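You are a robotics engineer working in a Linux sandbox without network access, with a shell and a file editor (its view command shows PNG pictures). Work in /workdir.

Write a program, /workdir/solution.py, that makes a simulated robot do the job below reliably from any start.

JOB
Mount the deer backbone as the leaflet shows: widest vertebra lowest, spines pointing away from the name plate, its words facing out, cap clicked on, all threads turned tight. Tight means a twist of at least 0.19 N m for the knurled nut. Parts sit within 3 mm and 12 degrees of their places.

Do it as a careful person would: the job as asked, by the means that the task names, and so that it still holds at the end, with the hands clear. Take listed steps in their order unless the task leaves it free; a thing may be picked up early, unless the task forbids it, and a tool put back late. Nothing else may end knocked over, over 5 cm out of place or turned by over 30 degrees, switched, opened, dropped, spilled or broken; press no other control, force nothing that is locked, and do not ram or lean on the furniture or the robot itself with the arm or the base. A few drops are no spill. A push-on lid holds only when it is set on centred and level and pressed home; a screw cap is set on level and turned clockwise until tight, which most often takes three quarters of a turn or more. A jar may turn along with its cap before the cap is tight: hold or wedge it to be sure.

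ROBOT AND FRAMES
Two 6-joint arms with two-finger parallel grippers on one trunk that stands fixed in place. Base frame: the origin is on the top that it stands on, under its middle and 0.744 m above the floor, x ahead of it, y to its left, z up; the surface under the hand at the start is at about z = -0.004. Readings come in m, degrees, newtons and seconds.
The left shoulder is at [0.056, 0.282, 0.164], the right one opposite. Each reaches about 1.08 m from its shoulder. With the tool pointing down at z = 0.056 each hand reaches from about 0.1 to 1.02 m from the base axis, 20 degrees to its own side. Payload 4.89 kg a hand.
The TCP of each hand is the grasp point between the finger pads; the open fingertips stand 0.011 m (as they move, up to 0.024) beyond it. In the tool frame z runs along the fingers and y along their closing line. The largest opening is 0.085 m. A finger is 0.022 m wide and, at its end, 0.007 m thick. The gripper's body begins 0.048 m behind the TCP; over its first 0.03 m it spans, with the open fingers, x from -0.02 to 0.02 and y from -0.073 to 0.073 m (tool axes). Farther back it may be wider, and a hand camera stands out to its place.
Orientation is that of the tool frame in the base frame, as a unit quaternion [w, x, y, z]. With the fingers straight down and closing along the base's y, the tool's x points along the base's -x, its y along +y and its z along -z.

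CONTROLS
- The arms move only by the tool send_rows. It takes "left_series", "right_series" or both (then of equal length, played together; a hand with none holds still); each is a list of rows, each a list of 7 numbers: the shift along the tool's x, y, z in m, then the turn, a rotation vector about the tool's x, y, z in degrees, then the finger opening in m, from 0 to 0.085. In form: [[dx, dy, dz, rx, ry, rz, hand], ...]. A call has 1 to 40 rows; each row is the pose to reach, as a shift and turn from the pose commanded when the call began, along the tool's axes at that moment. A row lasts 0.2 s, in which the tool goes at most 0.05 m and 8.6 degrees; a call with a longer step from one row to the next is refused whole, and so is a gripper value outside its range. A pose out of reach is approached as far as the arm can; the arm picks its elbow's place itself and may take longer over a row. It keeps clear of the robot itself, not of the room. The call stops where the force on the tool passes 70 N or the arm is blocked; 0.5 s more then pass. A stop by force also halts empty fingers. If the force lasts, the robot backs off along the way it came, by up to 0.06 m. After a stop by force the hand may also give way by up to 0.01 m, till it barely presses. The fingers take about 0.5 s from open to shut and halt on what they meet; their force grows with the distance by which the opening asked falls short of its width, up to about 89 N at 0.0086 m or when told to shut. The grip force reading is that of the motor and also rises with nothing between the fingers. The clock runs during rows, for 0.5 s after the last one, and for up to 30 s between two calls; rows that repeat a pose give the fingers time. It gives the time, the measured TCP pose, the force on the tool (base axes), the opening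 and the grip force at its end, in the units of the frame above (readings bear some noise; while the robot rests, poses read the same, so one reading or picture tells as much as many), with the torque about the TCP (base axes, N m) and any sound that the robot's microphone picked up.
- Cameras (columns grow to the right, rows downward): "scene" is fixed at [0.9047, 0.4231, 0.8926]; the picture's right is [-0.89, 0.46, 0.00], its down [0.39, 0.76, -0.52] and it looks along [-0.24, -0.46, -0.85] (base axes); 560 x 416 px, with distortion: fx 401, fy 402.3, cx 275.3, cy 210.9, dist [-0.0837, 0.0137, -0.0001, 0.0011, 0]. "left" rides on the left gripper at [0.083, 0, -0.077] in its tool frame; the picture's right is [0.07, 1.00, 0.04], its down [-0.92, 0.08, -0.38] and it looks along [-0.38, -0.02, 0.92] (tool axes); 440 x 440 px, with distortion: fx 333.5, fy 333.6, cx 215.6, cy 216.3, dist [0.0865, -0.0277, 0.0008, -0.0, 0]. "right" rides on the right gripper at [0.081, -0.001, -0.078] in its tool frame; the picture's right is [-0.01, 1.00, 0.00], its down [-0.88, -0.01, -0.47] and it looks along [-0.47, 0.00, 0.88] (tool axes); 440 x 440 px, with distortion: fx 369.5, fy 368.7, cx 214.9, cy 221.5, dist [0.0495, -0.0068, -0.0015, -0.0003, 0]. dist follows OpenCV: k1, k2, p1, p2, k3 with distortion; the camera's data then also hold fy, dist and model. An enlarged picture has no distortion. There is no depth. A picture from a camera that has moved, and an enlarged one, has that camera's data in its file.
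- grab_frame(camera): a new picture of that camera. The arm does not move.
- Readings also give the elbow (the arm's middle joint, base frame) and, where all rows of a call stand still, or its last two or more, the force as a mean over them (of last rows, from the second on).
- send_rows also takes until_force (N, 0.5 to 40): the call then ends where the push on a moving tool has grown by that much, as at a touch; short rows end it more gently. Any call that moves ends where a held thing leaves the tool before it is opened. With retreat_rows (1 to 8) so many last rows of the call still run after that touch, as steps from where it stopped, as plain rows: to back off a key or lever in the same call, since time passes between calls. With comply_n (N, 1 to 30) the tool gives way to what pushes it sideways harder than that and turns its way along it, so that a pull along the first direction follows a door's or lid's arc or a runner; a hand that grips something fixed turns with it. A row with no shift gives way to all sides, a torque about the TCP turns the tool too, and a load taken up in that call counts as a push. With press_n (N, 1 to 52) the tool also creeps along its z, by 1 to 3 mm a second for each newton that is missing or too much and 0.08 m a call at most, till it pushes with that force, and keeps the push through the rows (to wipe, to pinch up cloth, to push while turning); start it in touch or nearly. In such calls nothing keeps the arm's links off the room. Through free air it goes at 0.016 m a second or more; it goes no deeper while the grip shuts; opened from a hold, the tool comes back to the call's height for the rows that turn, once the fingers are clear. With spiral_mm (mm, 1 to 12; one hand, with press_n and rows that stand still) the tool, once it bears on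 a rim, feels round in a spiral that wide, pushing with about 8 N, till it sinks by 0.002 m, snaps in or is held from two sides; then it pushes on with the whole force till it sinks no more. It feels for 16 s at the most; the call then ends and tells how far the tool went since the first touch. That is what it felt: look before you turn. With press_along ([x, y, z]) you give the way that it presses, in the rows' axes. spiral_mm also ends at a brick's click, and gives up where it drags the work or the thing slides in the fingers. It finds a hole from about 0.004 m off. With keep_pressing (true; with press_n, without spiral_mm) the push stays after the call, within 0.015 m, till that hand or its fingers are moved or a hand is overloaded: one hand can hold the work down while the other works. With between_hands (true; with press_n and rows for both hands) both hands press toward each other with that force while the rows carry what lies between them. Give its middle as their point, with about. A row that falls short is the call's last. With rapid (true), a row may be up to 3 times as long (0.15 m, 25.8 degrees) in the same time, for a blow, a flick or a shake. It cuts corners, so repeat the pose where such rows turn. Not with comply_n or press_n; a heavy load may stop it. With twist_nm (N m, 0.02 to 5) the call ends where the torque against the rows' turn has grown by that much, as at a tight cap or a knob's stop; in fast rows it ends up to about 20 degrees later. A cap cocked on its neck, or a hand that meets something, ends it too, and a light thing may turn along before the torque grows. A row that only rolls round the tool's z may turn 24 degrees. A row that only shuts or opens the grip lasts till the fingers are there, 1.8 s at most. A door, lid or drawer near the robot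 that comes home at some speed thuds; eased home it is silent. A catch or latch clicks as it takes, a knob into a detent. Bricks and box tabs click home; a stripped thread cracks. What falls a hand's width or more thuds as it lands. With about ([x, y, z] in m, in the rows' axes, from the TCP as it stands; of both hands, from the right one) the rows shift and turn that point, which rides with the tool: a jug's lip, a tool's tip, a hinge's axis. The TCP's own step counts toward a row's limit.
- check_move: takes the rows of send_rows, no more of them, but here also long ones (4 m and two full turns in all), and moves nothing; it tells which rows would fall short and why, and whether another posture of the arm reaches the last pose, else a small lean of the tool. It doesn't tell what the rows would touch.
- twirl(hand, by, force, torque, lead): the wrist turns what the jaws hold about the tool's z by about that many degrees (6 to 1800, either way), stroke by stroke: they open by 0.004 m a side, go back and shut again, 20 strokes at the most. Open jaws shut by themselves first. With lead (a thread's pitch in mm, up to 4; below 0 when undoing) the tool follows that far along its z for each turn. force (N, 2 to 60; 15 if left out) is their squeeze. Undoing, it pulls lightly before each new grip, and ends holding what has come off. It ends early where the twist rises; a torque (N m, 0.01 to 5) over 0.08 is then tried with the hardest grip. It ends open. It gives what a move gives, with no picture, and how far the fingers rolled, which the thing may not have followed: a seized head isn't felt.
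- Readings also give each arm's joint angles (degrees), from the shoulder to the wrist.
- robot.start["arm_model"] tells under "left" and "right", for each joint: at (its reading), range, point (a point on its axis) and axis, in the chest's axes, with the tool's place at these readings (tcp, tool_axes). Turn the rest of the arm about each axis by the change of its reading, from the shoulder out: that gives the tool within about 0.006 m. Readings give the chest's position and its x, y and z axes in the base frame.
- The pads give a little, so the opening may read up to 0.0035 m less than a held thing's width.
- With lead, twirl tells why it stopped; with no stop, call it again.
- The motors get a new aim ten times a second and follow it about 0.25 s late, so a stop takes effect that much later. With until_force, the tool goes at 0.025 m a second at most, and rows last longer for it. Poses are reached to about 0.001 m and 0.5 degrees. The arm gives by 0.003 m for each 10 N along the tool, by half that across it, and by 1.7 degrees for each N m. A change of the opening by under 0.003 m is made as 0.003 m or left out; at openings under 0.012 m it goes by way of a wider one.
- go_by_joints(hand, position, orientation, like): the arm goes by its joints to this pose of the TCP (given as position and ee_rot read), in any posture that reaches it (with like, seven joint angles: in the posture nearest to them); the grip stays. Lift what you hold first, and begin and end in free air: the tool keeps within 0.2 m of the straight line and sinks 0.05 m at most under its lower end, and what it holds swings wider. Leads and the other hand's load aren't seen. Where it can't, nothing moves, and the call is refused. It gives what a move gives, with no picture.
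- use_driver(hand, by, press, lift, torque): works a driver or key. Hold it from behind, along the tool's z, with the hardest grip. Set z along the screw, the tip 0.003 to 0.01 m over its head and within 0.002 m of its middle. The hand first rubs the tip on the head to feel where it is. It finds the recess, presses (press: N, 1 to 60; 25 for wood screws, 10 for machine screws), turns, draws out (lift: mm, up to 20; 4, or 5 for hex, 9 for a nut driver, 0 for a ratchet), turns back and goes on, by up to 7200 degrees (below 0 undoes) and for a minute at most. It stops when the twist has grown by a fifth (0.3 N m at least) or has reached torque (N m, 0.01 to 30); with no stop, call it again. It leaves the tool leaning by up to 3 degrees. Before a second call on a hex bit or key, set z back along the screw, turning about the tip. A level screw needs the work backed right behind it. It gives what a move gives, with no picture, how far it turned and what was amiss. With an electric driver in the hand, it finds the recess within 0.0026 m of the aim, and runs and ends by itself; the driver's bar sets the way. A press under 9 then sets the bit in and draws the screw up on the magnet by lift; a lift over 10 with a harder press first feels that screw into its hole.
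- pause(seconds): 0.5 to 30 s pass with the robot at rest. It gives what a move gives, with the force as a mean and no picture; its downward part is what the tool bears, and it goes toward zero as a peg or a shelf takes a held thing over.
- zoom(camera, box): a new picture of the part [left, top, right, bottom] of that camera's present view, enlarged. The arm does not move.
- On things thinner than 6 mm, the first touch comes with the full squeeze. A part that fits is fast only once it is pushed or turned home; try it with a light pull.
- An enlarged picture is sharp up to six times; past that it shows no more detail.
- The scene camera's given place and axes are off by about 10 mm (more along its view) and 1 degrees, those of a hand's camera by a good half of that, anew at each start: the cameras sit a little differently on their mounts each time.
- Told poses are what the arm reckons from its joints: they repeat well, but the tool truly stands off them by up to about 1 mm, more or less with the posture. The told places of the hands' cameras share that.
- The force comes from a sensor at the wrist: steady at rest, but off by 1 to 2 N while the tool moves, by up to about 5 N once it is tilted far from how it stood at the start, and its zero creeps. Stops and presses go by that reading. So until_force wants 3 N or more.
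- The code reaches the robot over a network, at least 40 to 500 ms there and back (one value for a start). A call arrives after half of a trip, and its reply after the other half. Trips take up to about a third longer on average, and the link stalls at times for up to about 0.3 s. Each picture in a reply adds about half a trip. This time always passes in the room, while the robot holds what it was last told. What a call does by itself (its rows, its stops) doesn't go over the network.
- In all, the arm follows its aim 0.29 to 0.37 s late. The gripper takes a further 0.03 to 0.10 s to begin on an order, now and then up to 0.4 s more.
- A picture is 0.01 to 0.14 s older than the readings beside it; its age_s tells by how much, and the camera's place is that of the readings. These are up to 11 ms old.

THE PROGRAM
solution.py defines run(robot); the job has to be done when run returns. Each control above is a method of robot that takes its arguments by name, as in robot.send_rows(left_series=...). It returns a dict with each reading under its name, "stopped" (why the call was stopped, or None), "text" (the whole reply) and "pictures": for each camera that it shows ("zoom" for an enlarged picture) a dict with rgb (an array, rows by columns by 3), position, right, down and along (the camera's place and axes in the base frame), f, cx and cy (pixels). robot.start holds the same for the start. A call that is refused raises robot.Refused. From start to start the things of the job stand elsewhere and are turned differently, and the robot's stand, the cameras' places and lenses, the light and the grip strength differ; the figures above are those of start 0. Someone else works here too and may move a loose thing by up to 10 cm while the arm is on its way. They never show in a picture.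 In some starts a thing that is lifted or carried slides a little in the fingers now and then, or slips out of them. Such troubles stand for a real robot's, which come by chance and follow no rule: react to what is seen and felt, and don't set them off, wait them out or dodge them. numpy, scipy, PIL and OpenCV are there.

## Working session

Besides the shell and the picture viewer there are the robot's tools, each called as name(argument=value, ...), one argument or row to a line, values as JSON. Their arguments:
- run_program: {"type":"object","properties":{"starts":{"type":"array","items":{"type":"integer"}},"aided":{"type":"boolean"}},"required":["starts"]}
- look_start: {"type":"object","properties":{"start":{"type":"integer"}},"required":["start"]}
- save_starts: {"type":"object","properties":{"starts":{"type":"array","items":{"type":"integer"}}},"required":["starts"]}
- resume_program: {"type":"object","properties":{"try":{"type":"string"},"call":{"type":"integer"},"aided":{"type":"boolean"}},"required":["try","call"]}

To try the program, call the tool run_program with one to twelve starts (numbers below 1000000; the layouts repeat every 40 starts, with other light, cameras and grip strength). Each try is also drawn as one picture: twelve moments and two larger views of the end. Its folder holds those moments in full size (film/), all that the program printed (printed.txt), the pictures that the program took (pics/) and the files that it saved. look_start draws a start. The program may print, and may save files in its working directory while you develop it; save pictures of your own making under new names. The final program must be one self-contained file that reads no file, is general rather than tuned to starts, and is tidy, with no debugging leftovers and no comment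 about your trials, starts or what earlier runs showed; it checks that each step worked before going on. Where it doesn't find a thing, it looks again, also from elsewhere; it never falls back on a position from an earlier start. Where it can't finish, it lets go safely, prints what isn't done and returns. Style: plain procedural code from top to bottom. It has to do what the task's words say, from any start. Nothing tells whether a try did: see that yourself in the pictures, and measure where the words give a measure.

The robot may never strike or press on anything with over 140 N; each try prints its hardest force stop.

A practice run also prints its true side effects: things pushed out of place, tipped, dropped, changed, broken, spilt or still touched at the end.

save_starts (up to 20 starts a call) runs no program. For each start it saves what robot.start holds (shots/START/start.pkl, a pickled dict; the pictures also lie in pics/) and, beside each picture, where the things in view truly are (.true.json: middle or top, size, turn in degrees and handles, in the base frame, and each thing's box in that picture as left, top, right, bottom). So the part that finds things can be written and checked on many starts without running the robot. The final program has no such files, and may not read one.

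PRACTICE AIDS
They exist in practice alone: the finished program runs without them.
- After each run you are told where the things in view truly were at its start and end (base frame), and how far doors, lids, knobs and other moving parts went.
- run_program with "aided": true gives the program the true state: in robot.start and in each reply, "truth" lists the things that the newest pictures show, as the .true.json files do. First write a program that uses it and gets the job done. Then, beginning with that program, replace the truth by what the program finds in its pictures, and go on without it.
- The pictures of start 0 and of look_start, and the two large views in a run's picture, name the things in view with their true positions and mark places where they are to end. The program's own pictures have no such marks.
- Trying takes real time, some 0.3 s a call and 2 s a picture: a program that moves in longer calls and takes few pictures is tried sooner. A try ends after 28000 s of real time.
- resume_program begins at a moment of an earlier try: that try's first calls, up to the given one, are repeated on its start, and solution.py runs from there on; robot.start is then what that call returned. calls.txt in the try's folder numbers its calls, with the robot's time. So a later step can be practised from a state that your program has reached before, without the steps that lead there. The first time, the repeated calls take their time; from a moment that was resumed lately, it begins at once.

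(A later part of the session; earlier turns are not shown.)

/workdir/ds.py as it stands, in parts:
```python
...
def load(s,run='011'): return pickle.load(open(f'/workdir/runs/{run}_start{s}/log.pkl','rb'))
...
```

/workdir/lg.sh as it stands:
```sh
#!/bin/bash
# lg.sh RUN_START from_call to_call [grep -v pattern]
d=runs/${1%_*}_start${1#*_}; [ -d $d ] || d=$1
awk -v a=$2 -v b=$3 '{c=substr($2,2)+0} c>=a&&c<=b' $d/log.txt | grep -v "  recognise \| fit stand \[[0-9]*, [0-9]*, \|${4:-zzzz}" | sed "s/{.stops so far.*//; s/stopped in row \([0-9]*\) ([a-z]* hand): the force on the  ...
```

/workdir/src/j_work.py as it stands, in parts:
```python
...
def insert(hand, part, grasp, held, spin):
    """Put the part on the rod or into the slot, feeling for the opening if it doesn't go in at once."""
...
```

```bash
cd /workdir && ./lg.sh 021_6 309 329 "fit \|recognise\|plan"; echo; ./lg.sh 021_6 134 144 "fit "; grep -n "def plate_shape" -A14 src/b_things.py; grep -n "def nut_shape" -A14 src/b_things.py
```

```text
 586.2 c309 = look_closely view128
 586.2 c309 pick_up left name plate {g} view128
 589.5 c310 . l 4 <368.2 53.9 89.5 y0.7 l179.7> g72.1/72.5 G 0.0 F [-0.5, -0.2, 0.0] Q 0.0 
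 591.3 c312 . l 4 <368.7 54.2 64.2 y0.7 l179.6> g72.1/72.5 G 0.0 F [-0.4, -0.2, 0.4] Q 0.0 
 593.6 c313 . l 8 {u4} <368.9 53.8 34.0 y0.7 l179.7> g72.1/72.5 G 0.2 F [-0.4, -0.3, 0.2] Q 0.01 
 595.1 c314 . l 4 {u4} <368.8 54.2 29.6 y0.7 l179.7> g72.1/72.5 G 0.1 F [-0.5, 0.0, 0.3] Q 0.01 
 595.1 c314 measure_hold left name plate <-24.0 -0.0 18.1 y-90.0 l90.1>
 595.1 c315 = measure_hold <-23.6 -0.2 19.1 y-90.0 l91.4>
 596.4 c316 . l 1 <369.3 54.0 31.4 y0.7 l179.7> g54.1/54.2 G 0.1 F [1.5, 0.0, 5.3] Q 0.0 
 596.4 c316 TROUBLE the fingers did not close on the name plate properly
 598.0 c317 . l 1 <369.3 54.1 31.5 y0.7 l179.7> g72.1/72.5 G 0.0 F [0.1, 0.2, 0.1] Q 0.0 
 599.3 c318 . l 3 <368.1 54.4 89.5 y0.7 l179.7> g72.1/72.5 G 0.1 F [-0.4, -0.4, -0.5] Q 0.0 
 599.3 c318 TROUBLE the fingers did not close on the name plate properly
 599.3 c318 try_mounting name plate
 599.3 c318 look_closely left name plate 0.6834
 602.2 c319 . l 4 <306.4 53.6 137.4 y0.8 l158.2> g85.0/85.3 G 0.2 F [-0.5, 0.4, 0.2] Q -0.03 
 602.2 c320 = look_closely view131
 602.2 c320 pick_up left name plate {g} view131
 605.6 c321 . l 4 <369.2 53.4 89.3 y0.5 l179.8> g72.1/72.5 G 0.0 F [-0.3, -0.4, 0.5] Q 0.01 
 607.4 c323 . l 4 <368.9 53.2 64.1 y0.5 l179.7> g72.1/72.5 G 0.1 F [0.0, -0.1, 0.2] Q 0.01 
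 609.7 c324 . l 8 {u4} <369.0 53.4 34.1 y0.6 l179.6> g72.1/72.5 G 0.0 F [-0.3, 0.0, 0.4] Q 0.0 
 611.2 c325 . l 4 {u4} <368.8 53.4 29.6 y0.5 l179.8> g72.1/72.5 G 0.0 F [-0.2, -0.4, 0.4] Q 0.01 
 611.2 c325 measure_hold left name plate <-23.7 -0.2 18.1 y-90.2 l90.0>
 611.2 c326 = measure_hold <-23.5 -0.6 19.0 y-90.2 l91.3>
 612.5 c327 . l 1 <369.2 53.3 31.4 y0.6 l179.9> g54.1/54.2 G 0.8 F [-0.7, 0.1, 5.0] Q 0.0 
 612.5 c327 TROUBLE the fingers did not close on the name plate properly
 614.1 c328 . l 1 <369.2 53.3 31.5 y0.6 l179.9> g72.1/72.5 G 0.1 F [-0.3, -0.3, -0.1] Q 0.0 
 615.4 c329 . l 3 <369.1 53.3 90.0 y0.6 l179.9> g72.1/72.5 G 0.0 F [-0.2, 0.3, -0.9] Q -0.01 
 615.4 c329 TROUBLE the fingers did not close on the name plate properly
 615.4 c329 try_mounting name plate
 615.4 c329 look_closely left name plate 0.6374

 246.0 c134 . l 8 <295.0 190.9 663.4 y-99.8 l179.7> g40.9/40.9 G 0.0 F [-0.4, -0.2, -0.2] Q -0.02 
 248.6 c135 . r 9 <215.6 57.6 99.6 y89.9 l145.8> g40.9/41.5 G 0.1 F [1.7, -1.8, 0.8] Q -0.11 
 250.3 c137 . r 4 <216.7 57.9 73.6 y89.8 l145.8> g40.9/41.5 G 0.0 F [1.8, -1.3, 1.3] Q -0.12 
 252.7 c138 . r 8 {u4} <216.5 58.0 44.0 y89.8 l145.8> g40.9/41.5 G 0.1 F [1.7, -1.7, 1.5] Q -0.11 
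 254.2 c139 . r 4 {u4} <216.6 58.0 39.1 y89.3 l146.3> g40.9/41.5 G 0.0 F [1.7, -1.8, 1.3] Q -0.11 
 254.2 c139 measure_hold right nut <-11.2 -0.3 26.4 y-90.4 l123.7>
 254.2 c140 = measure_hold <-11.0 -0.4 26.7 y-90.3 l123.7>
 255.5 c141 . r 1 <216.7 57.9 39.1 y89.6 l146.5> g22.9/26.7 G 18.4 F [1.7, -1.3, 1.5] Q -0.12 
 257.1 c142 . r 4 <215.4 58.5 98.3 y89.8 l146.1> g22.9/22.9 G 0.0 F [1.6, -1.5, 0.1] Q -0.12 stopped in row 4 (right hand): the held thing left the tool; the comma 
 257.1 c142 TROUBLE the nut did not come along
 258.3 c143 . r 1 <215.4 58.5 98.4 y89.8 l146.1> g40.9/40.9 G 0.1 F [1.8, -1.6, 0.2] Q -0.13 
 259.8 c144 . r 4 <215.4 58.3 158.2 y89.9 l146.2> g40.9/40.9 G 0.0 F [1.6, -1.6, 0.4] Q -0.12 
 259.8 c144 TROUBLE the nut did not come along
 259.8 c144 try_mounting nut
 259.8 c144 search nut
70:def plate_shape():
71-    label = rectangle(55.17, 20.75, -1.5, 19.43)[:, [0, 2, 1]]
72-    return [block(58.43, 2.96, 0, 31.4)], [(label, -EY, 0)]
73-
74-
75-def holder_shape():
76-    return [block(70.7, 13.6, 0, 9)], []
77-
78-
79-def bone_shape(rank):
80-    height, reach, length = 29.42 - 0.98 * rank, 60.91 - 7.36 * rank, 39.07 + 0.97 * rank
81-    radius, face, waist, level = 13.51, 12.82, 9.21, height / 2
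82-    body = [lathe((face, 0), (radius, 1.5), (radius, 3), (waist, 8)), lathe((waist, 2), (waist, height - 2)),
83-            lathe((waist, height - 8), (radius, height - 3), (radius, height - 1.5), (face, height))]
84-    elbow = post(0.57 * reach + 4.31, -0.43, level - 0.22, 1.77, 4.81)
59:def nut_shape():
60-    radius, face, boss, height, bore, rim = 13.79, 12.88, 3.71, 13.63, 2.77, 3.05
61-    wheel = lathe((face, boss), (radius, boss + 1), (radius, height - 1), (face, height))
62-    marks = [(ring(rim, height), EZ, 0), (ring(bore, height - 0.5), EZ, 1), (ring(bore + 1, 0), -EZ, 0), (ring(bore, 1), -EZ, 1)]
63-    return [wheel, lathe((8.5, 0), (8.5, boss))], marks
64-
65-
66-def cap_shape():
67-    return [lathe((6.63, 0), (7.30, 5), (7.31, 9), (6.73, 13), (4.01, 17), (0.5, 18.73))], []
68-
69-
70-def plate_shape():
71-    label = rectangle(55.17, 20.75, -1.5, 19.43)[:, [0, 2, 1]]
72-    return [block(58.43, 2.96, 0, 31.4)], [(label, -EY, 0)]
73-
```

```bash
cd /workdir && grep -n "TROUBLE" runs/021_start1/log.txt | uniq -f3 | cut -c1-120 | tail -32; cat lv.py
```

```text
438:  368.8 c173   TROUBLE the fingers did not close on the name plate properly
473:  387.0 c182     TROUBLE the fingers did not close on the name plate properly
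476:  390.2 c184   TROUBLE the fingers did not close on the name plate properly
512:  410.0 c194     TROUBLE the name plate did not come along
515:  413.2 c196   TROUBLE the name plate did not come along
561:  442.5 c210     TROUBLE the fingers did not close on the name plate properly
564:  445.7 c212   TROUBLE the fingers did not close on the name plate properly
600:  465.0 c222     TROUBLE the name plate did not come along
603:  468.3 c224   TROUBLE the name plate did not come along
751:  627.2 c297     TROUBLE the vertebra 6 is not where it was
752:  627.2 c297   TROUBLE the vertebra 6 is not where it was
865:  742.0 c352     TROUBLE the vertebra 6 is not where it was
866:  742.0 c352   TROUBLE the vertebra 6 is not where it was
979:  854.0 c407     TROUBLE the vertebra 6 is not where it was
980:  854.0 c407   TROUBLE the vertebra 6 is not where it was
1091:  985.9 c461     TROUBLE the vertebra 6 is not where it was
1092:  985.9 c461   TROUBLE the vertebra 6 is not where it was
1203: 1103.6 c515     TROUBLE the vertebra 6 is not where it was
1204: 1103.6 c515   TROUBLE the vertebra 6 is not where it was
1511: 1472.2 c679     TROUBLE not found: vertebra 6
1512: 1472.2 c679   TROUBLE not found: vertebra 6
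1625: 1620.1 c736     TROUBLE the vertebra 6 is not where it was
1626: 1620.1 c736   TROUBLE the vertebra 6 is not where it was
1692: 1688.7 c766     TROUBLE the vertebra 6 is not where it was
1693: 1688.7 c766   TROUBLE the vertebra 6 is not where it was
1761: 1756.7 c797     TROUBLE the vertebra 6 is not where it was
1762: 1756.7 c797   TROUBLE the vertebra 6 is not where it was
1878: 1899.0 c866     TROUBLE the cap has moved
1881: 1902.7 c868   TROUBLE the cap has moved
1889: 1904.6 c870     TROUBLE the cap is not where it was
1890: 1904.6 c870   TROUBLE the cap is not where it was
1922: 1929.1 c881   TROUBLE no hand can take the vertebra 5 where it lies
# usage: lv.py DIR [views...] ; shows logged views with fitted outlines.  exec-able: defines open_log, use
import sys; sys.path.insert(0,'/workdir')
exec(open('/workdir/dev.py').read())
def open_log(d):
    d=d if '/' in d else f'/workdir/runs/{d.split("_")[0]}_start{d.split("_")[1]}'
    L=pickle.load(open(d+'/log.pkl','rb')); return L
def use(L,n):
    v=L['views'][n]; state.update(scale=v['scale'],correction=dict(v['correction']),board_z=v['board_z'],stand_z=v['stand_z']); things.clear(); things.update(v['things'])
    return dev_view(L,n)
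def dev_view(L,n):
    v=L['views'][n]
    if 'rgb' not in v: v['rgb']=cv2.imdecode(v['png'],-1); develop(v)
    return v
def pic(L,n,plain=False):
    v=use(L,n); F=[f for f in L['fits'] if n in f['views']]
    if F and F[-1]['by']=='calibrate': use(L,min(max(F[-1]['views'])+1,len(L['views'])-1))
    if F and F[-1]['by']=='measure_hold': v=dict(v,told=inverse(v['tool'])@v['told'])
    T=[(F[-1]['thing'],F[-1]['pose'])] if F else [(t,t['pose']) for t in L['views'][min(n+1,len(L['views'])-1)]['things'].values() if t['pose'] is not None]
    return (f"{n} {v['tag']}"+(f" {F[-1]['support'][F[-1]['views'].index(n)]:.2f}" if F else ''), v['rgb'] if plain else draw(v,T,150))
if __name__=='__main__':
    L=open_log(sys.argv[1]); ns=[]; plain='p' in sys.argv
    for a in sys.argv[2:]:
        if a=='p': continue
        ns+=list(range(int(a.split('-')[0]),int(a.split('-')[-1])+1)) if a[0].isdigit() else [v['n'] for v in L['views'] if a in v['tag']]
    ns=[n for n in ns if n<len(L['views'])]
    cols=1 if len(ns)==1 else 2 if len(ns) in (2,4) else 3 if len(ns)<7 else 4 if len(ns)<13 else 5
    show([pic(L,n,plain) for n in ns],cols,{1:2,2:1.2,3:1,4:0.8,5:0.65}[cols])
```

View /workdir/runs/021_start1/film.png

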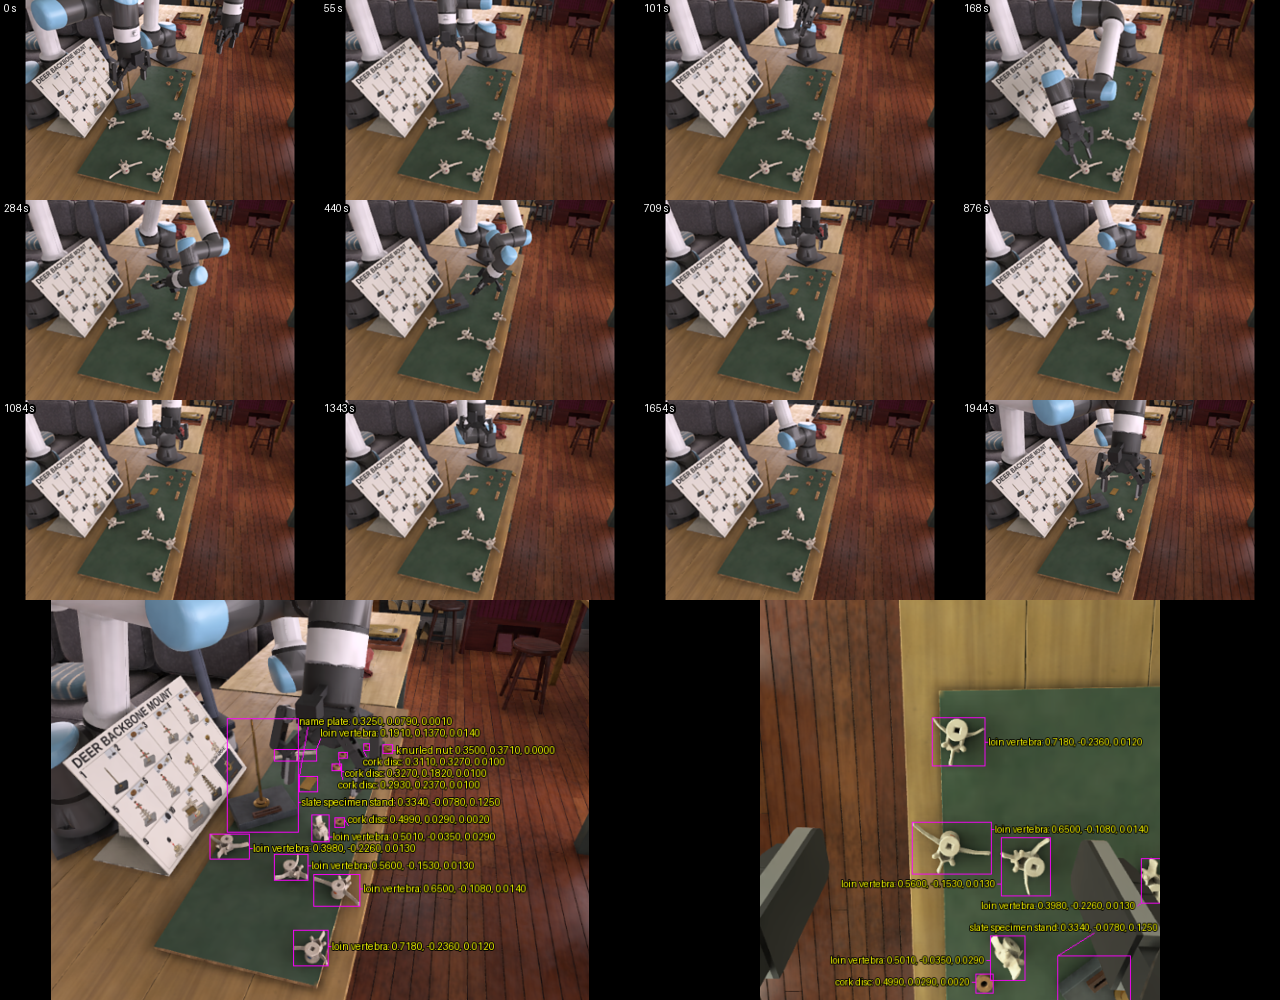

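```bash
cd /workdir && ./lg.sh 021_1 240 352 "fit \| \. " | cut -c1-170 | head -60; python - <<'E'
import pickle,numpy as np
L=pickle.load(open('/workdir/runs/021_start1/log.pkl','rb'))
import sys; sys.path.insert(0,'/workdir')
p=np.array([0.501,-0.035,0.029,1])
for v in L['views'][90:200]:
    q=np.linalg.inv(v['told'])@p; px=q[:2]/q[2]*v['f']+v['centre']
    if (abs(px-220)<120).all() and v['f']/q[2]>1500: print(v['n'],v['tag'],px.round(),round(v['f']/q[2]))
print([t for t in L['views'][-1]['truth'] if abs(t['centre'][0]-0.501)<0.002 and 'vert' in t['name']])
E
```

```text
 508.2 c240 try_mounting vertebra 6
 508.2 c240 search vertebra 6
 510.2 c242 scan view107 [0.4461, -0.0344, 0.0014] [vertebra 6]
 510.2 c243 = recognise [[0.1659 bone3 <500.2 -20.9 33.1 y171.8 l88.9>] [0.2233 disc3 <515.6 -40.5 4.3 y-57.6 l0.0>] [0.2088 nut3 <518.9 -25.5 17.8 y-30.3 l90.0>] [0.1643
 510.2 c244 = recognise [[0.1177 bone3 <312.3 78.3 19.0 y116.9 l90.0>] [0.0719 disc3 <322.3 93.5 6.3 y-3.9 l0.0>] [0.3034 nut3 <338.2 97.8 13.0 y-63.0 l85.2>] [0.1835 cap
 510.2 c245 = recognise [[0.1799 bone3 <496.6 -23.4 34.9 y-179.4 l88.0>] [0.2173 disc3 <519.3 -33.7 -5.1 y-0.7 l0.0>] [0.1994 nut3 <497.0 -34.8 6.6 y-0.7 l0.0>] [0.3548 c
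 510.2 c246 = recognise [[0.1639 bone3 <502.5 -21.5 13.7 y6.4 l90.0>] [0.2253 disc3 <489.5 -36.3 4.4 y-1.1 l0.0>] [0.2261 nut3 <493.8 -33.9 1.9 y89.1 l35.0>] [0.3757 cap3
 510.2 c247 = recognise [[0.2101 bone3 <652.4 -122.1 1.3 y10.1 l0.0>] [0.2434 bone0 <653.2 -122.4 -1.2 y11.4 l0.0>] [0.3996 bone1 <652.7 -122.3 0.3 y10.8 l0.0>] [0.2954 b
 510.2 c248 = recognise [[0.3181 bone3 <389.3 -213.1 0.1 y-147.9 l0.0>] [0.2407 bone0 <388.4 -215.2 -7.9 y-147.6 l0.0>] [0.2851 bone1 <388.8 -214.4 -6.6 y-149.0 l0.0>] [0
 510.2 c249 = recognise [[0.0492 bone3 <200.8 -68.0 2.5 y-58.6 l0.0>] [0.0281 disc3 <231.0 -35.5 6.9 y1.8 l0.0>] [0.0661 nut3 <245.4 -25.0 12.5 y-59.4 l67.3>] [0.1973 cap
 510.2 c249 = scan None
 529.2 c251 scan view115 [0.2622, 0.211, 0.0014] [vertebra 6]
 529.2 c252 = recognise [[0.0989 bone3 <89.5 247.3 34.7 y32.0 l90.3>] [0.0767 disc3 <76.7 258.5 8.2 y1.3 l15.2>] [0.0953 nut3 <73.4 222.9 16.2 y122.5 l100.2>] [0.3190 cap
 529.2 c253 = recognise [[0.1042 bone3 <362.2 373.7 35.3 y144.4 l88.0>] [0.0756 disc3 <334.9 390.0 4.6 y0.2 l0.0>] [0.1106 nut3 <309.7 379.4 12.2 y123.6 l73.2>] [0.2795 c
 529.2 c254 = recognise [[0.1367 bone3 <144.9 313.9 26.6 y3.2 l92.1>] [0.0874 disc3 <148.7 325.0 1.0 y177.2 l21.4>] [0.1619 nut3 <145.8 315.4 3.0 y-178.9 l90.0>] [0.2479 
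 529.2 c255 = recognise [[0.0710 bone3 <216.8 364.6 25.4 y-147.9 l90.3>] [0.0737 disc3 <224.3 358.1 0.6 y1.3 l0.0>] [0.1731 nut3 <197.0 368.7 8.3 y124.3 l90.0>] [0.1488 c
 529.2 c256 = recognise [[0.0709 bone3 <102.0 329.6 24.6 y-168.9 l85.2>] [0.0680 disc3 <73.5 259.5 -1.3 y0.3 l14.6>] [0.2310 nut3 <95.8 273.5 5.2 y-56.8 l75.7>] [0.1334 c
 529.2 c257 = recognise [[0.1163 bone3 <354.8 367.8 18.3 y-60.0 l90.0>] [0.2511 disc3 <346.9 365.9 18.3 y119.0 l25.8>] [0.6389 nut3 <347.6 369.4 -3.5 y90.8 l15.1>] [0.120
 529.2 c257 = scan None
 543.5 c259 scan view122 [0.417, -0.0223, 0.0014] [vertebra 6]
 543.5 c260 = recognise [[0.1387 bone3 <490.1 -19.6 33.0 y178.4 l90.4>] [0.2071 disc3 <516.0 -41.1 7.0 y0.9 l0.0>] [0.2300 nut3 <504.3 -18.8 6.5 y-1.9 l90.0>] [0.2223 cap
 543.5 c261 = recognise [[0.1421 bone3 <490.5 -19.8 32.3 y178.8 l89.6>] [0.2214 disc3 <503.1 -36.0 4.9 y2.7 l0.0>] [0.1927 nut3 <507.3 -33.4 9.8 y-87.0 l53.4>] [0.3555 ca
 543.5 c262 = recognise [[0.3178 bone3 <390.0 -211.8 3.3 y-148.8 l0.0>] [0.2424 bone0 <389.0 -215.4 -7.7 y-147.5 l0.0>] [0.2718 bone1 <389.2 -215.1 -8.1 y-149.3 l0.0>] [0
 543.5 c263 = recognise [[0.0796 bone3 <515.7 218.3 27.5 y151.3 l93.0>] [0.1151 disc3 <541.3 204.8 -7.5 y-0.7 l0.0>] [0.2245 nut3 <523.6 192.6 4.7 y123.1 l66.5>] [0.1354 
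 543.5 c264 = recognise [[0.0908 bone3 <639.7 -128.6 0.5 y6.4 l0.0>] [0.0951 disc3 <641.3 -106.3 5.9 y-0.1 l10.8>] [0.1673 nut3 <639.2 -117.8 14.0 y-121.4 l90.0>] [0.1569
 543.5 c265 = recognise [[0.0419 bone3 <591.4 -33.9 33.0 y-58.9 l87.6>] [0.0117 disc3 <604.4 -16.3 11.3 y-146.5 l24.4>] [0.0621 nut3 <608.9 -28.2 11.7 y-60.1 l90.0>] [0.1
 543.5 c265 = scan None
 563.2 c268 scan view129 [0.5718, -0.2556, 0.0014] [vertebra 6]
 563.2 c269 = recognise [[0.1507 bone3 <503.6 -19.1 12.1 y-12.4 l90.0>] [0.2375 disc3 <500.0 -29.2 14.9 y3.0 l0.0>] [0.2225 nut3 <497.7 -47.2 7.6 y152.9 l54.0>] [0.4582 c
 563.2 c270 = recognise [[0.1138 bone3 <551.7 -444.9 34.6 y33.5 l91.7>] [0.0608 disc3 <540.6 -438.6 12.0 y57.8 l33.4>] [0.1062 nut3 <534.1 -430.4 12.1 y29.8 l90.0>] [0.34
 563.2 c271 = recognise [[0.1846 bone3 <723.3 -250.4 2.5 y-88.9 l0.0>] [0.0089 disc3 <746.7 -253.5 6.3 y0.1 l0.0>] [0.0895 nut3 <740.0 -280.0 12.6 y33.0 l74.9>] [0.2298 c
 563.2 c272 = recognise [[0.1379 bone3 <390.7 -211.9 3.1 y101.0 l0.0>] [0.1177 disc3 <356.1 -155.3 11.0 y58.6 l26.1>] [0.1381 nut3 <342.6 -152.8 12.8 y-21.4 l90.0>] [0.44
 563.2 c273 = recognise [[0.1432 bone3 <686.8 -325.8 24.8 y-140.4 l89.8>] [0.0962 disc3 <692.5 -346.2 -2.8 y-3.6 l0.0>] [0.1740 nut3 <691.4 -375.1 7.0 y122.2 l90.0>] [0.1
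 563.2 c274 = recognise [[0.0951 bone3 <537.6 -429.1 25.2 y-148.2 l89.4>] [0.0754 disc3 <561.8 -432.4 2.0 y151.1 l19.9>] [0.2283 nut3 <556.0 -416.5 2.9 y33.5 l74.0>] [0.1
 563.2 c274 = scan None
 582.7 c277 scan view136 [0.4461, -0.0344, 0.0014] [vertebra 6]
 582.7 c278 = recognise [[0.2263 bone3 <505.7 -22.8 10.8 y-6.5 l89.8>] [0.1815 bone0 <506.3 -22.4 10.2 y-8.4 l88.2>] [0.1922 bone1 <507.2 -23.0 9.1 y-7.4 l88.6>] [0.2213 
 582.7 c279 = recognise [[0.1955 bone3 <502.2 -22.7 13.1 y-0.7 l89.6>] [0.1498 disc3 <520.4 -42.2 -0.4 y0.1 l0.0>] [0.1547 nut3 <528.3 -37.3 8.4 y-56.3 l90.0>] [0.1375 ca
 582.7 c280 = recognise [[0.2149 bone3 <503.1 -22.9 12.9 y-0.6 l89.7>] [0.1221 bone0 <504.0 -21.5 11.9 y-9.5 l90.0>] [0.1960 bone1 <505.5 -22.4 11.4 y-7.7 l88.5>] [0.1914
 582.7 c281 = recognise [[0.0730 bone3 <632.6 3.1 -7.1 y-62.0 l0.0>] [0.0945 disc3 <653.2 -7.7 3.8 y150.7 l25.3>] [0.1586 nut3 <646.7 -25.5 5.7 y121.1 l57.7>] [0.1218 cap
 582.7 c282 = recognise [[0.2314 bone3 <628.0 -104.2 31.1 y-133.5 l91.2>] [0.2064 bone0 <631.2 -109.0 28.6 y-123.7 l92.8>] [0.2335 bone1 <631.2 -108.6 28.3 y-125.1 l93.6>
 582.7 c283 = recognise [[0.1156 bone3 <263.0 -80.6 33.5 y-112.0 l88.7>] [0.0483 disc3 <262.2 -81.9 11.2 y-152.4 l20.1>] [0.1337 nut3 <283.9 -58.4 13.7 y-115.3 l90.0>] [0
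 582.7 c283 = scan None
 599.8 c285 scan view143 [0.4461, -0.0344, 0.0014] [vertebra 6]
 599.8 c286 = recognise [[0.1538 bone3 <494.2 -40.4 34.3 y-3.3 l91.9>] [0.1932 disc3 <504.5 -25.3 13.8 y-59.3 l20.7>] [0.2554 nut3 <506.6 -39.7 5.8 y178.6 l90.0>] [0.2070
 599.8 c287 = recognise [[0.1797 bone3 <502.2 -21.2 13.5 y-8.7 l90.0>] [0.2108 disc3 <491.6 -34.4 -0.1 y-58.1 l23.1>] [0.2685 nut3 <506.8 -39.8 5.5 y178.6 l90.0>] [0.2753
 599.8 c288 = recognise [[0.1388 bone3 <501.6 -21.3 13.9 y-7.4 l90.0>] [0.2041 disc3 <504.5 -25.4 12.9 y-31.8 l19.8>] [0.2352 nut3 <505.8 -22.3 8.9 y-29.8 l48.6>] [0.2438
 599.8 c289 = recognise [[0.1737 bone3 <493.8 -40.1 34.9 y-9.4 l87.6>] [0.2224 disc3 <504.4 -29.3 7.2 y3.7 l7.2>] [0.3309 nut3 <507.4 -40.4 3.7 y176.7 l90.0>] [0.2200 cap
 599.8 c290 = recognise [[0.2931 bone3 <654.5 -121.9 -0.9 y13.3 l4.5>] [0.2397 bone0 <658.2 -129.1 -6.5 y7.9 l5.4>] [0.3588 bone1 <653.8 -122.6 0.1 y10.9 l0.0>] [0.2225 b
 599.8 c291 = recognise [[0.2185 bone3 <723.5 -251.1 0.7 y21.7 l4.6>] [0.0942 bone0 <727.7 -254.3 -5.1 y20.5 l0.0>] [0.1429 bone1 <724.0 -250.6 -1.2 y20.1 l0.0>] [0.1305 
 599.8 c291 = scan None
 619.2 c293 scan view150 [0.4461, -0.0344, 0.0014] [vertebra 6]
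 619.2 c294 = recognise [[0.1483 bone3 <499.3 -20.6 10.3 y11.1 l90.0>] [0.1973 disc3 <500.0 -47.4 19.7 y-151.0 l17.4>] [0.2435 nut3 <505.6 -44.0 7.4 y-148.8 l37.3>] [0.39
 619.2 c295 = recognise [[0.2106 bone3 <500.1 -22.3 16.9 y-0.5 l89.3>] [0.1967 bone0 <504.1 -17.3 13.6 y-2.5 l92.2>] [0.2164 bone1 <503.4 -18.8 14.8 y-2.2 l91.9>] [0.2672
 619.2 c295 = scan None
 619.2 c295 = search [view107 view115 view122 view129 ..]
 619.2 c295 make_plan vertebra 6
 619.2 c295 moving_plan vertebra 6 <0.0 0.0 0.0 y0.0 l0.0> <function make_plan.<locals>.mounting_cost at 0x7f065d6800e0>
 619.2 c295 = moving_plan {cost=6.7045 hand=left grasp={g} rest=<491.8 -19.5 1.4 y-60.0 l0.0>}
 619.2 c295 = make_plan {cost=6.7045 hand=left grasp={g} rest=<491.8 -19.5 1.4 y-60.0 l0.0>}
108 search/scan [202. 283.] 3014
110 search/scan [236. 226.] 3014
111 search/scan [211. 152.] 3039
123 search/scan [203. 284.] 3008
124 search/scan [207. 151.] 3004
130 search/scan [182. 285.] 3039
137 search/scan [250. 302.] 2889
138 search/scan [232. 176.] 3112
139 search/scan [201. 281.] 2938
144 search/scan [169. 218.] 3035
145 search/scan [270. 285.] 2915
146 search/scan [253. 222.] 3032
147 search/scan [224. 275.] 2943
151 search/scan [261. 237.] 3000
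152 search/scan [195. 283.] 2931
153 try_mounting/look_closely [209. 213.] 3976
155 search/scan [282. 198.] 3011
156 search/scan [198. 209.] 3013
169 search/scan [258. 182.] 2997
170 search/scan [172. 277.] 3021
171 search/scan [205. 199.] 3023
176 search/scan [271. 259.] 3007
177 search/scan [192. 173.] 3048
178 search/scan [192. 237.] 3043
183 search/scan [255. 208.] 3041
184 search/scan [196. 184.] 3085
185 search/scan [197. 305.] 2912
190 search/scan [154. 217.] 3036
191 search/scan [265. 285.] 2925
192 search/scan [255. 221.] 3036
193 search/scan [224. 274.] 2948
197 search/scan [266. 238.] 2999
198 search/scan [195. 281.] 2925
199 search/scan [194. 182.] 3079
[{'name': 'loin vertebra', 'centre': [0.501, -0.035, 0.029], 'size': [0.053, 0.06, 0.025], 'yaw': -2.0, 'tilt': 90, 'foot_top_z': [-0.004, 0.062]}]
```

```bash
cd /workdir && python lv.py 021_1 110 130 138 146 152 153 p; sed -n 79,100p src/b_things.py; cat src/e_fit.py | sed -n 1,175p
```

```text
def bone_shape(rank):
    height, reach, length = 29.42 - 0.98 * rank, 60.91 - 7.36 * rank, 39.07 + 0.97 * rank
    radius, face, waist, level = 13.51, 12.82, 9.21, height / 2
    body = [lathe((face, 0), (radius, 1.5), (radius, 3), (waist, 8)), lathe((waist, 2), (waist, height - 2)),
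            lathe((waist, height - 8), (radius, height - 3), (radius, height - 1.5), (face, height))]
    elbow = post(0.57 * reach + 4.31, -0.43, level - 0.22, 1.77, 4.81)
    corner, fork = post(8.54, 17.43, level + 0.11, 2.87, 7.55), post(0, 25.20, level + 0.92, 2.47, 6.85)
    half = [np.vstack([post(10, 4.86, level - 0.22, 3.12, 1.43), elbow]),
            np.vstack([elbow, post(reach, -7.81, level + 2.60, 1.45, 5.97)]),
            np.vstack([post(9.53, 8, level + 0.56, 1.87, 7.63), corner]), np.vstack([corner, fork]),
            ball([12.25, 21.05, level + 7.48], [3.94, 3.44, 3.54]), ball([6.53, 24.50, level - 7.31], [2.90, 2.51, 4.12])]
    spine = np.vstack([post(0, 25, level + 0.45, 2.07, 7.25), post(0, length, level + 0.80, 2.22, 7.58)])
    marks = [(rectangle(side, side, z), normal, depth) for side, depth in ((9.84, 0), (6.17, 1.5))
             for z, normal in ((height - depth, EZ), (depth, -EZ))]
    return body + half + [solid * [-1, 1, 1] for solid in half] + [spine], marks


def leaflet_shape():
    return [np.vstack([rectangle(420.00, 1, 1), rectangle(420.00, 1, 263.00, 150.00)])], []


def board_shape():
# ---------------------------------------------------------------- fitting shapes to pictures

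CAMERA_DOUBT = np.r_[np.full(3, 7 * MM), np.full(3, np.radians(0.8))]
VIEW_DOUBT = {True: 0.3 * MM, False: 6 * MM}  # how far views may disagree, by whether their camera is calibrated


def hidden_by(thing, points, eye):
    """Which points the thing's solids hide from the eye, all in the thing's frame."""
    form, scale = shape_of(thing), scale_of(thing)
    normals, offsets = form['planes'][:, :3].astype(np.float32), form['planes'][:, 3] * scale + 0.1 * MM
    here = points.astype(np.float32) @ normals.T + offsets.astype(np.float32)
    change = (normals @ eye + offsets).astype(np.float32) - here
    crossing = -here / np.where(change == 0, 1e-9, change)
    enters = np.maximum.reduceat(np.where(change < 0, crossing, 0), form['firsts'], axis=1)
    leaves = np.minimum.reduceat(np.where(change >= 0, crossing, 1), form['firsts'], axis=1)
    return (np.maximum(enters, 0) < leaves).any(1)


def outline(thing, pose, view, count=260, others=()):
    """Points on the edges that the thing would show in this view, with their pixels and the edges' normals there."""
    form, scale = shape_of(thing), scale_of(thing)
    eye = carry(inverse(pose), camera(view)[:3, 3])
    facing = (form['planes'] @ np.r_[eye / scale, 1] > 0)[form['sides']]
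    edges = [form['edges'][(facing[:, 0] != facing[:, 1]) | (facing[:, 0] & form['creases'])]]
    lifts = [np.zeros((len(edges[0]), 3))]
    for loop, normal, depth in form['marks']:
        if unit(eye - loop[0, 0] * scale) @ normal > (0.6 if depth else 0.2):
            edges.append(loop)
            lifts.append(np.tile(normal * depth, (len(loop), 1)))
    first_mark, edges, lifts = len(edges[0]), np.concatenate(edges) * scale, np.concatenate(lifts)
    along = edges[:, 1] - edges[:, 0]
    ends = np.r_[0, np.cumsum(np.linalg.norm(unit(edges[:, 1] - eye) - unit(edges[:, 0] - eye), axis=1))]
    rows, columns = view['open'].shape
    step = min(ends[-1] / count, 4 * rows / count / view['f'])
    share, index = np.modf(np.interp(np.arange(step / 2, ends[-1], step), ends, np.arange(len(ends))))
    index = index.astype(int)
    local = edges[index, 0] + share[:, None] * along[index]
    points = carry(pose, local)
    pixels = project(view, points)
    shown = ((pixels > 2) & (pixels < [columns - 3, rows - 3])).all(1)
    shown[shown] = view['open'][tuple(pixels[shown, ::-1].astype(int).T)]
    in_view = shown.mean()
    shown[shown] = ~hidden_by(thing, (local + lifts[index])[shown], eye)
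    unhidden = max(1, shown.sum())
    for other, place in others:
        back = inverse(place)
        shown[shown] = ~hidden_by(other, carry(back, points[shown]), carry(back @ pose, eye))
    tangents = unit(project(view, carry(pose, local + 1e-4 * unit(along[index]))[shown]) - pixels[shown])
    return {'points': points[shown], 'pixels': pixels[shown], 'normals': tangents[:, ::-1] * [1, -1],
            'marks': index[shown] >= first_mark, 'in_view': in_view * shown.sum() / unhidden}


def pixels_per_metre(view, point):
    return view['f'] / max(carry(inverse(camera(view)), point)[2], 0.03)


def gradients(image, blur):
    image = cv2.GaussianBlur(image.astype(np.float32), (0, 0), blur)
    return cv2.Sobel(image, -1, 1, 0, scale=1 / 8), cv2.Sobel(image, -1, 0, 1, scale=1 / 8)


def edge_maps(view, shrink):
    """For each of twelve directions, how clearly the shrunk picture shows an edge across it."""
    cache = view['cache']
    if shrink not in cache:
        dx, dy = gradients(cv2.resize(view['tones'], None, fx=1 / shrink, fy=1 / shrink, interpolation=cv2.INTER_AREA), 0.7)
        xx, xy, yy = (dx * dx).sum(2), (dx * dy).sum(2), (dy * dy).sum(2)
        floor = 1.2 * np.sqrt(np.percentile(xx + yy, 35))
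        across = [np.sqrt(np.maximum(xx * np.cos(a) ** 2 + xy * np.sin(2 * a) + yy * np.sin(a) ** 2, 0))
                  for a in np.arange(12, dtype=np.float32) * np.float32(np.pi / 12)]
        clear = [np.maximum(across[k] - 1.5 * across[k - 6] - floor, 0) for k in range(12)]
        cache[shrink] = np.array([cv2.GaussianBlur(edge / (edge + 4 + floor), (0, 0), 0.7) for edge in clear])
    return cache[shrink]


def best_shift(view, edge, reach, grain):
    """The shift in pixels, by up to reach metres, that lays these edges best on the picture, and how well."""
    if len(edge['points']) < 12:
        return np.zeros(2), 0.0
    density = pixels_per_metre(view, edge['points'].mean(0))
    shrink = int(np.clip(round(grain * density), 1, 8))
    span = int(np.clip(reach * density / shrink, 2, 90))
    cache = view['cache']
    if (shrink, span) not in cache:
        padded = np.pad(edge_maps(view, shrink), ((0, 0), (span, span + 1), (span, span + 1)), constant_values=0.05)
        cache[shrink, span] = sliding_window_view(padded, (2 * span + 1, 2 * span + 1), (1, 2))
    columns, rows = ((edge['pixels'] + 0.5) / shrink).astype(int).T
    directions = np.round(np.arctan2(edge['normals'][:, 1], edge['normals'][:, 0]) * 12 / np.pi).astype(int) % 12
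    scores = cache[shrink, span][directions, rows, columns].mean(0)
    row, column = np.unravel_index(scores.argmax(), scores.shape)
    return shrink * (np.array([column, row]) - span), scores.max()


def edge_offsets(view, pixels, normals, spread):
    """How far along each normal the picture shows the likeliest edge, and how clear that edge is (0 to 1)."""
    cache = view['cache']
    if 'slopes' not in cache:
        cache['slopes'] = gradients(view['tones'], 1.1)
        cache['noise'] = np.percentile(np.linalg.norm(cache['slopes'][0], axis=2), 40)
    steps = np.arange(-int(2.5 * spread) - 2, int(2.5 * spread) + 3)
    tangents = normals[:, ::-1] * [1, -1]
    spots = pixels[:, None] + steps[:, None] * normals[:, None]
    dx, dy = (sum(cv2.remap(slope, (spots + side * tangents[:, None]).astype(np.float32), None, cv2.INTER_LINEAR)
                  for side in (-2, 0, 2)) / 3 for slope in cache['slopes'])
    across, along = (np.linalg.norm(dx * way[:, None, :1] + dy * way[:, None, 1:], axis=2) for way in (normals, tangents))
    strength = np.maximum(across - 1.5 * along - 1.3 * cache['noise'], 0)[:, 1:-1]
    before, here, after = across[:, :-2], across[:, 1:-1], across[:, 2:]
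    clear = np.where((here > before) & (here >= after), strength / (strength + 0.5 + cache['noise']), 0)
    places = steps[1:-1] + np.clip(0.5 * (before - after) / np.minimum(before - 2 * here + after, -1e-6), -0.5, 0.5)
    best = np.arange(len(pixels)), (clear * np.exp(-0.5 * (places / spread) ** 2)).argmax(1)
    return places[best], clear[best]


def backing(edge, weights):
    """How well an outline is seen, from 0 to 1. The worst of its sides, directions and marks counts for half."""
    offsets = edge['pixels'] - edge['pixels'].mean(0)
    main = np.linalg.eigh(edge['normals'].T @ edge['normals'])[1]
    groups = [*(offsets @ main > 0).T, np.abs(edge['normals'] @ main[:, 0]) > 0.7, edge['marks']]
    return (weights.mean() + min(weights[side].mean() for group in groups for side in (group, ~group) if side.sum() > 4)) / 2


def fit(thing, guess, views, doubt, reach=0.0, others=(), calibrate=(), scale_doubt=0.0):
    """Lay the thing's shape on the views. Gives its pose and, for each view, the share of its edges that are seen.

    doubt is how far the guess may be off: along x, y and z in m, then about x, y and z in degrees. With reach, each
    view is first searched that far round the guess. The cameras named in calibrate and the kit's scale are corrected too.
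    """
    grain, views = shape_of(thing)['grain'], [vivid(view) if thing['kind'] == 'cap' else view for view in views]
    doubts = np.r_[doubt[:3], np.radians(doubt[3:]), scale_doubt,
                   np.concatenate([CAMERA_DOUBT * (hand in calibrate) for hand in HANDS]),
                   np.repeat([VIEW_DOUBT[view['hand'] in [*state['stand_z'], *calibrate]] for view in views], 2) * (len(views) > 1)]
    pose, moved = guess.copy(), np.zeros(len(doubts))
    for spread in ([None] if reach else []) + [2.2 * grain, 1.6 * grain, 1.1 * grain, 0.8 * grain, 0.6 * grain, 0.5 * grain, 0.5 * grain]:
        pivot = carry(pose, middle(thing))
        matrices, misses, support = [np.eye(len(doubts))], [-moved], []
        for number, view in enumerate(views):
            edge = outline(thing, pose, view, others=others)
            if len(edge['points']) < 12:
                support.append(0.0)
                continue
            lens, normals = camera(view), edge['normals']
            first = next(k for k, earlier in enumerate(views) if np.allclose(earlier['told'], view['told'], atol=3e-4))
            own = slice(19 + 2 * first, 21 + 2 * first)
            local = carry(inverse(lens), edge['points'])
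            density = view['f'] / local[:, 2]
            if spread is None:
                offsets, weights = normals @ best_shift(view, edge, reach, grain)[0], np.ones(len(normals))
            else:
                pixels = edge['pixels'] + density[:, None] * (moved * doubts)[own]
                width = np.clip(spread * np.median(density), 1.2, 16)
                offsets, clear = edge_offsets(view, pixels, normals, width)
                weights = clear * np.exp(-0.5 * (offsets / width) ** 2)
                support.append(backing(edge, weights))
            pull = np.c_[normals, -(normals * local[:, :2]).sum(1) / local[:, 2]]
            world = pull @ lens[:3, :3].T
            matrix = np.zeros((len(normals), len(doubts)))
            matrix[:, :7] = np.c_[world, np.cross(edge['points'] - pivot, world),
                                  (world * (edge['points'] - pose[:3, 3])).sum(1)]
            column = 7 + 6 * HANDS.index(view['hand'])
            matrix[:, column:column + 6] = -np.c_[pull, np.cross(local, pull)]
            matrix[:, own] = normals
            trust = np.sqrt(weights) / np.maximum(grain, 1.5 / density)
            matrices.append(matrix * doubts * trust[:, None])
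            misses.append(offsets / density * trust)
        matrix, miss = np.vstack(matrices), np.concatenate(misses)
        change = np.linalg.solve(matrix.T @ matrix, matrix.T @ miss)
        moved += change
        change *= doubts
        pose = shift(*(pivot + change[:3])) @ turn(change[3:6], np.degrees(1)) @ shift(*-pivot) @ pose
        state['scale'] *= 1 + change[6]
        for hand, part in zip(HANDS, (change[7:13], change[13:19])):
            state['correction'][hand] = state['correction'][hand] @ shift(*part[:3]) @ turn(part[3:], np.degrees(1))
    return pose, np.array(support)
```

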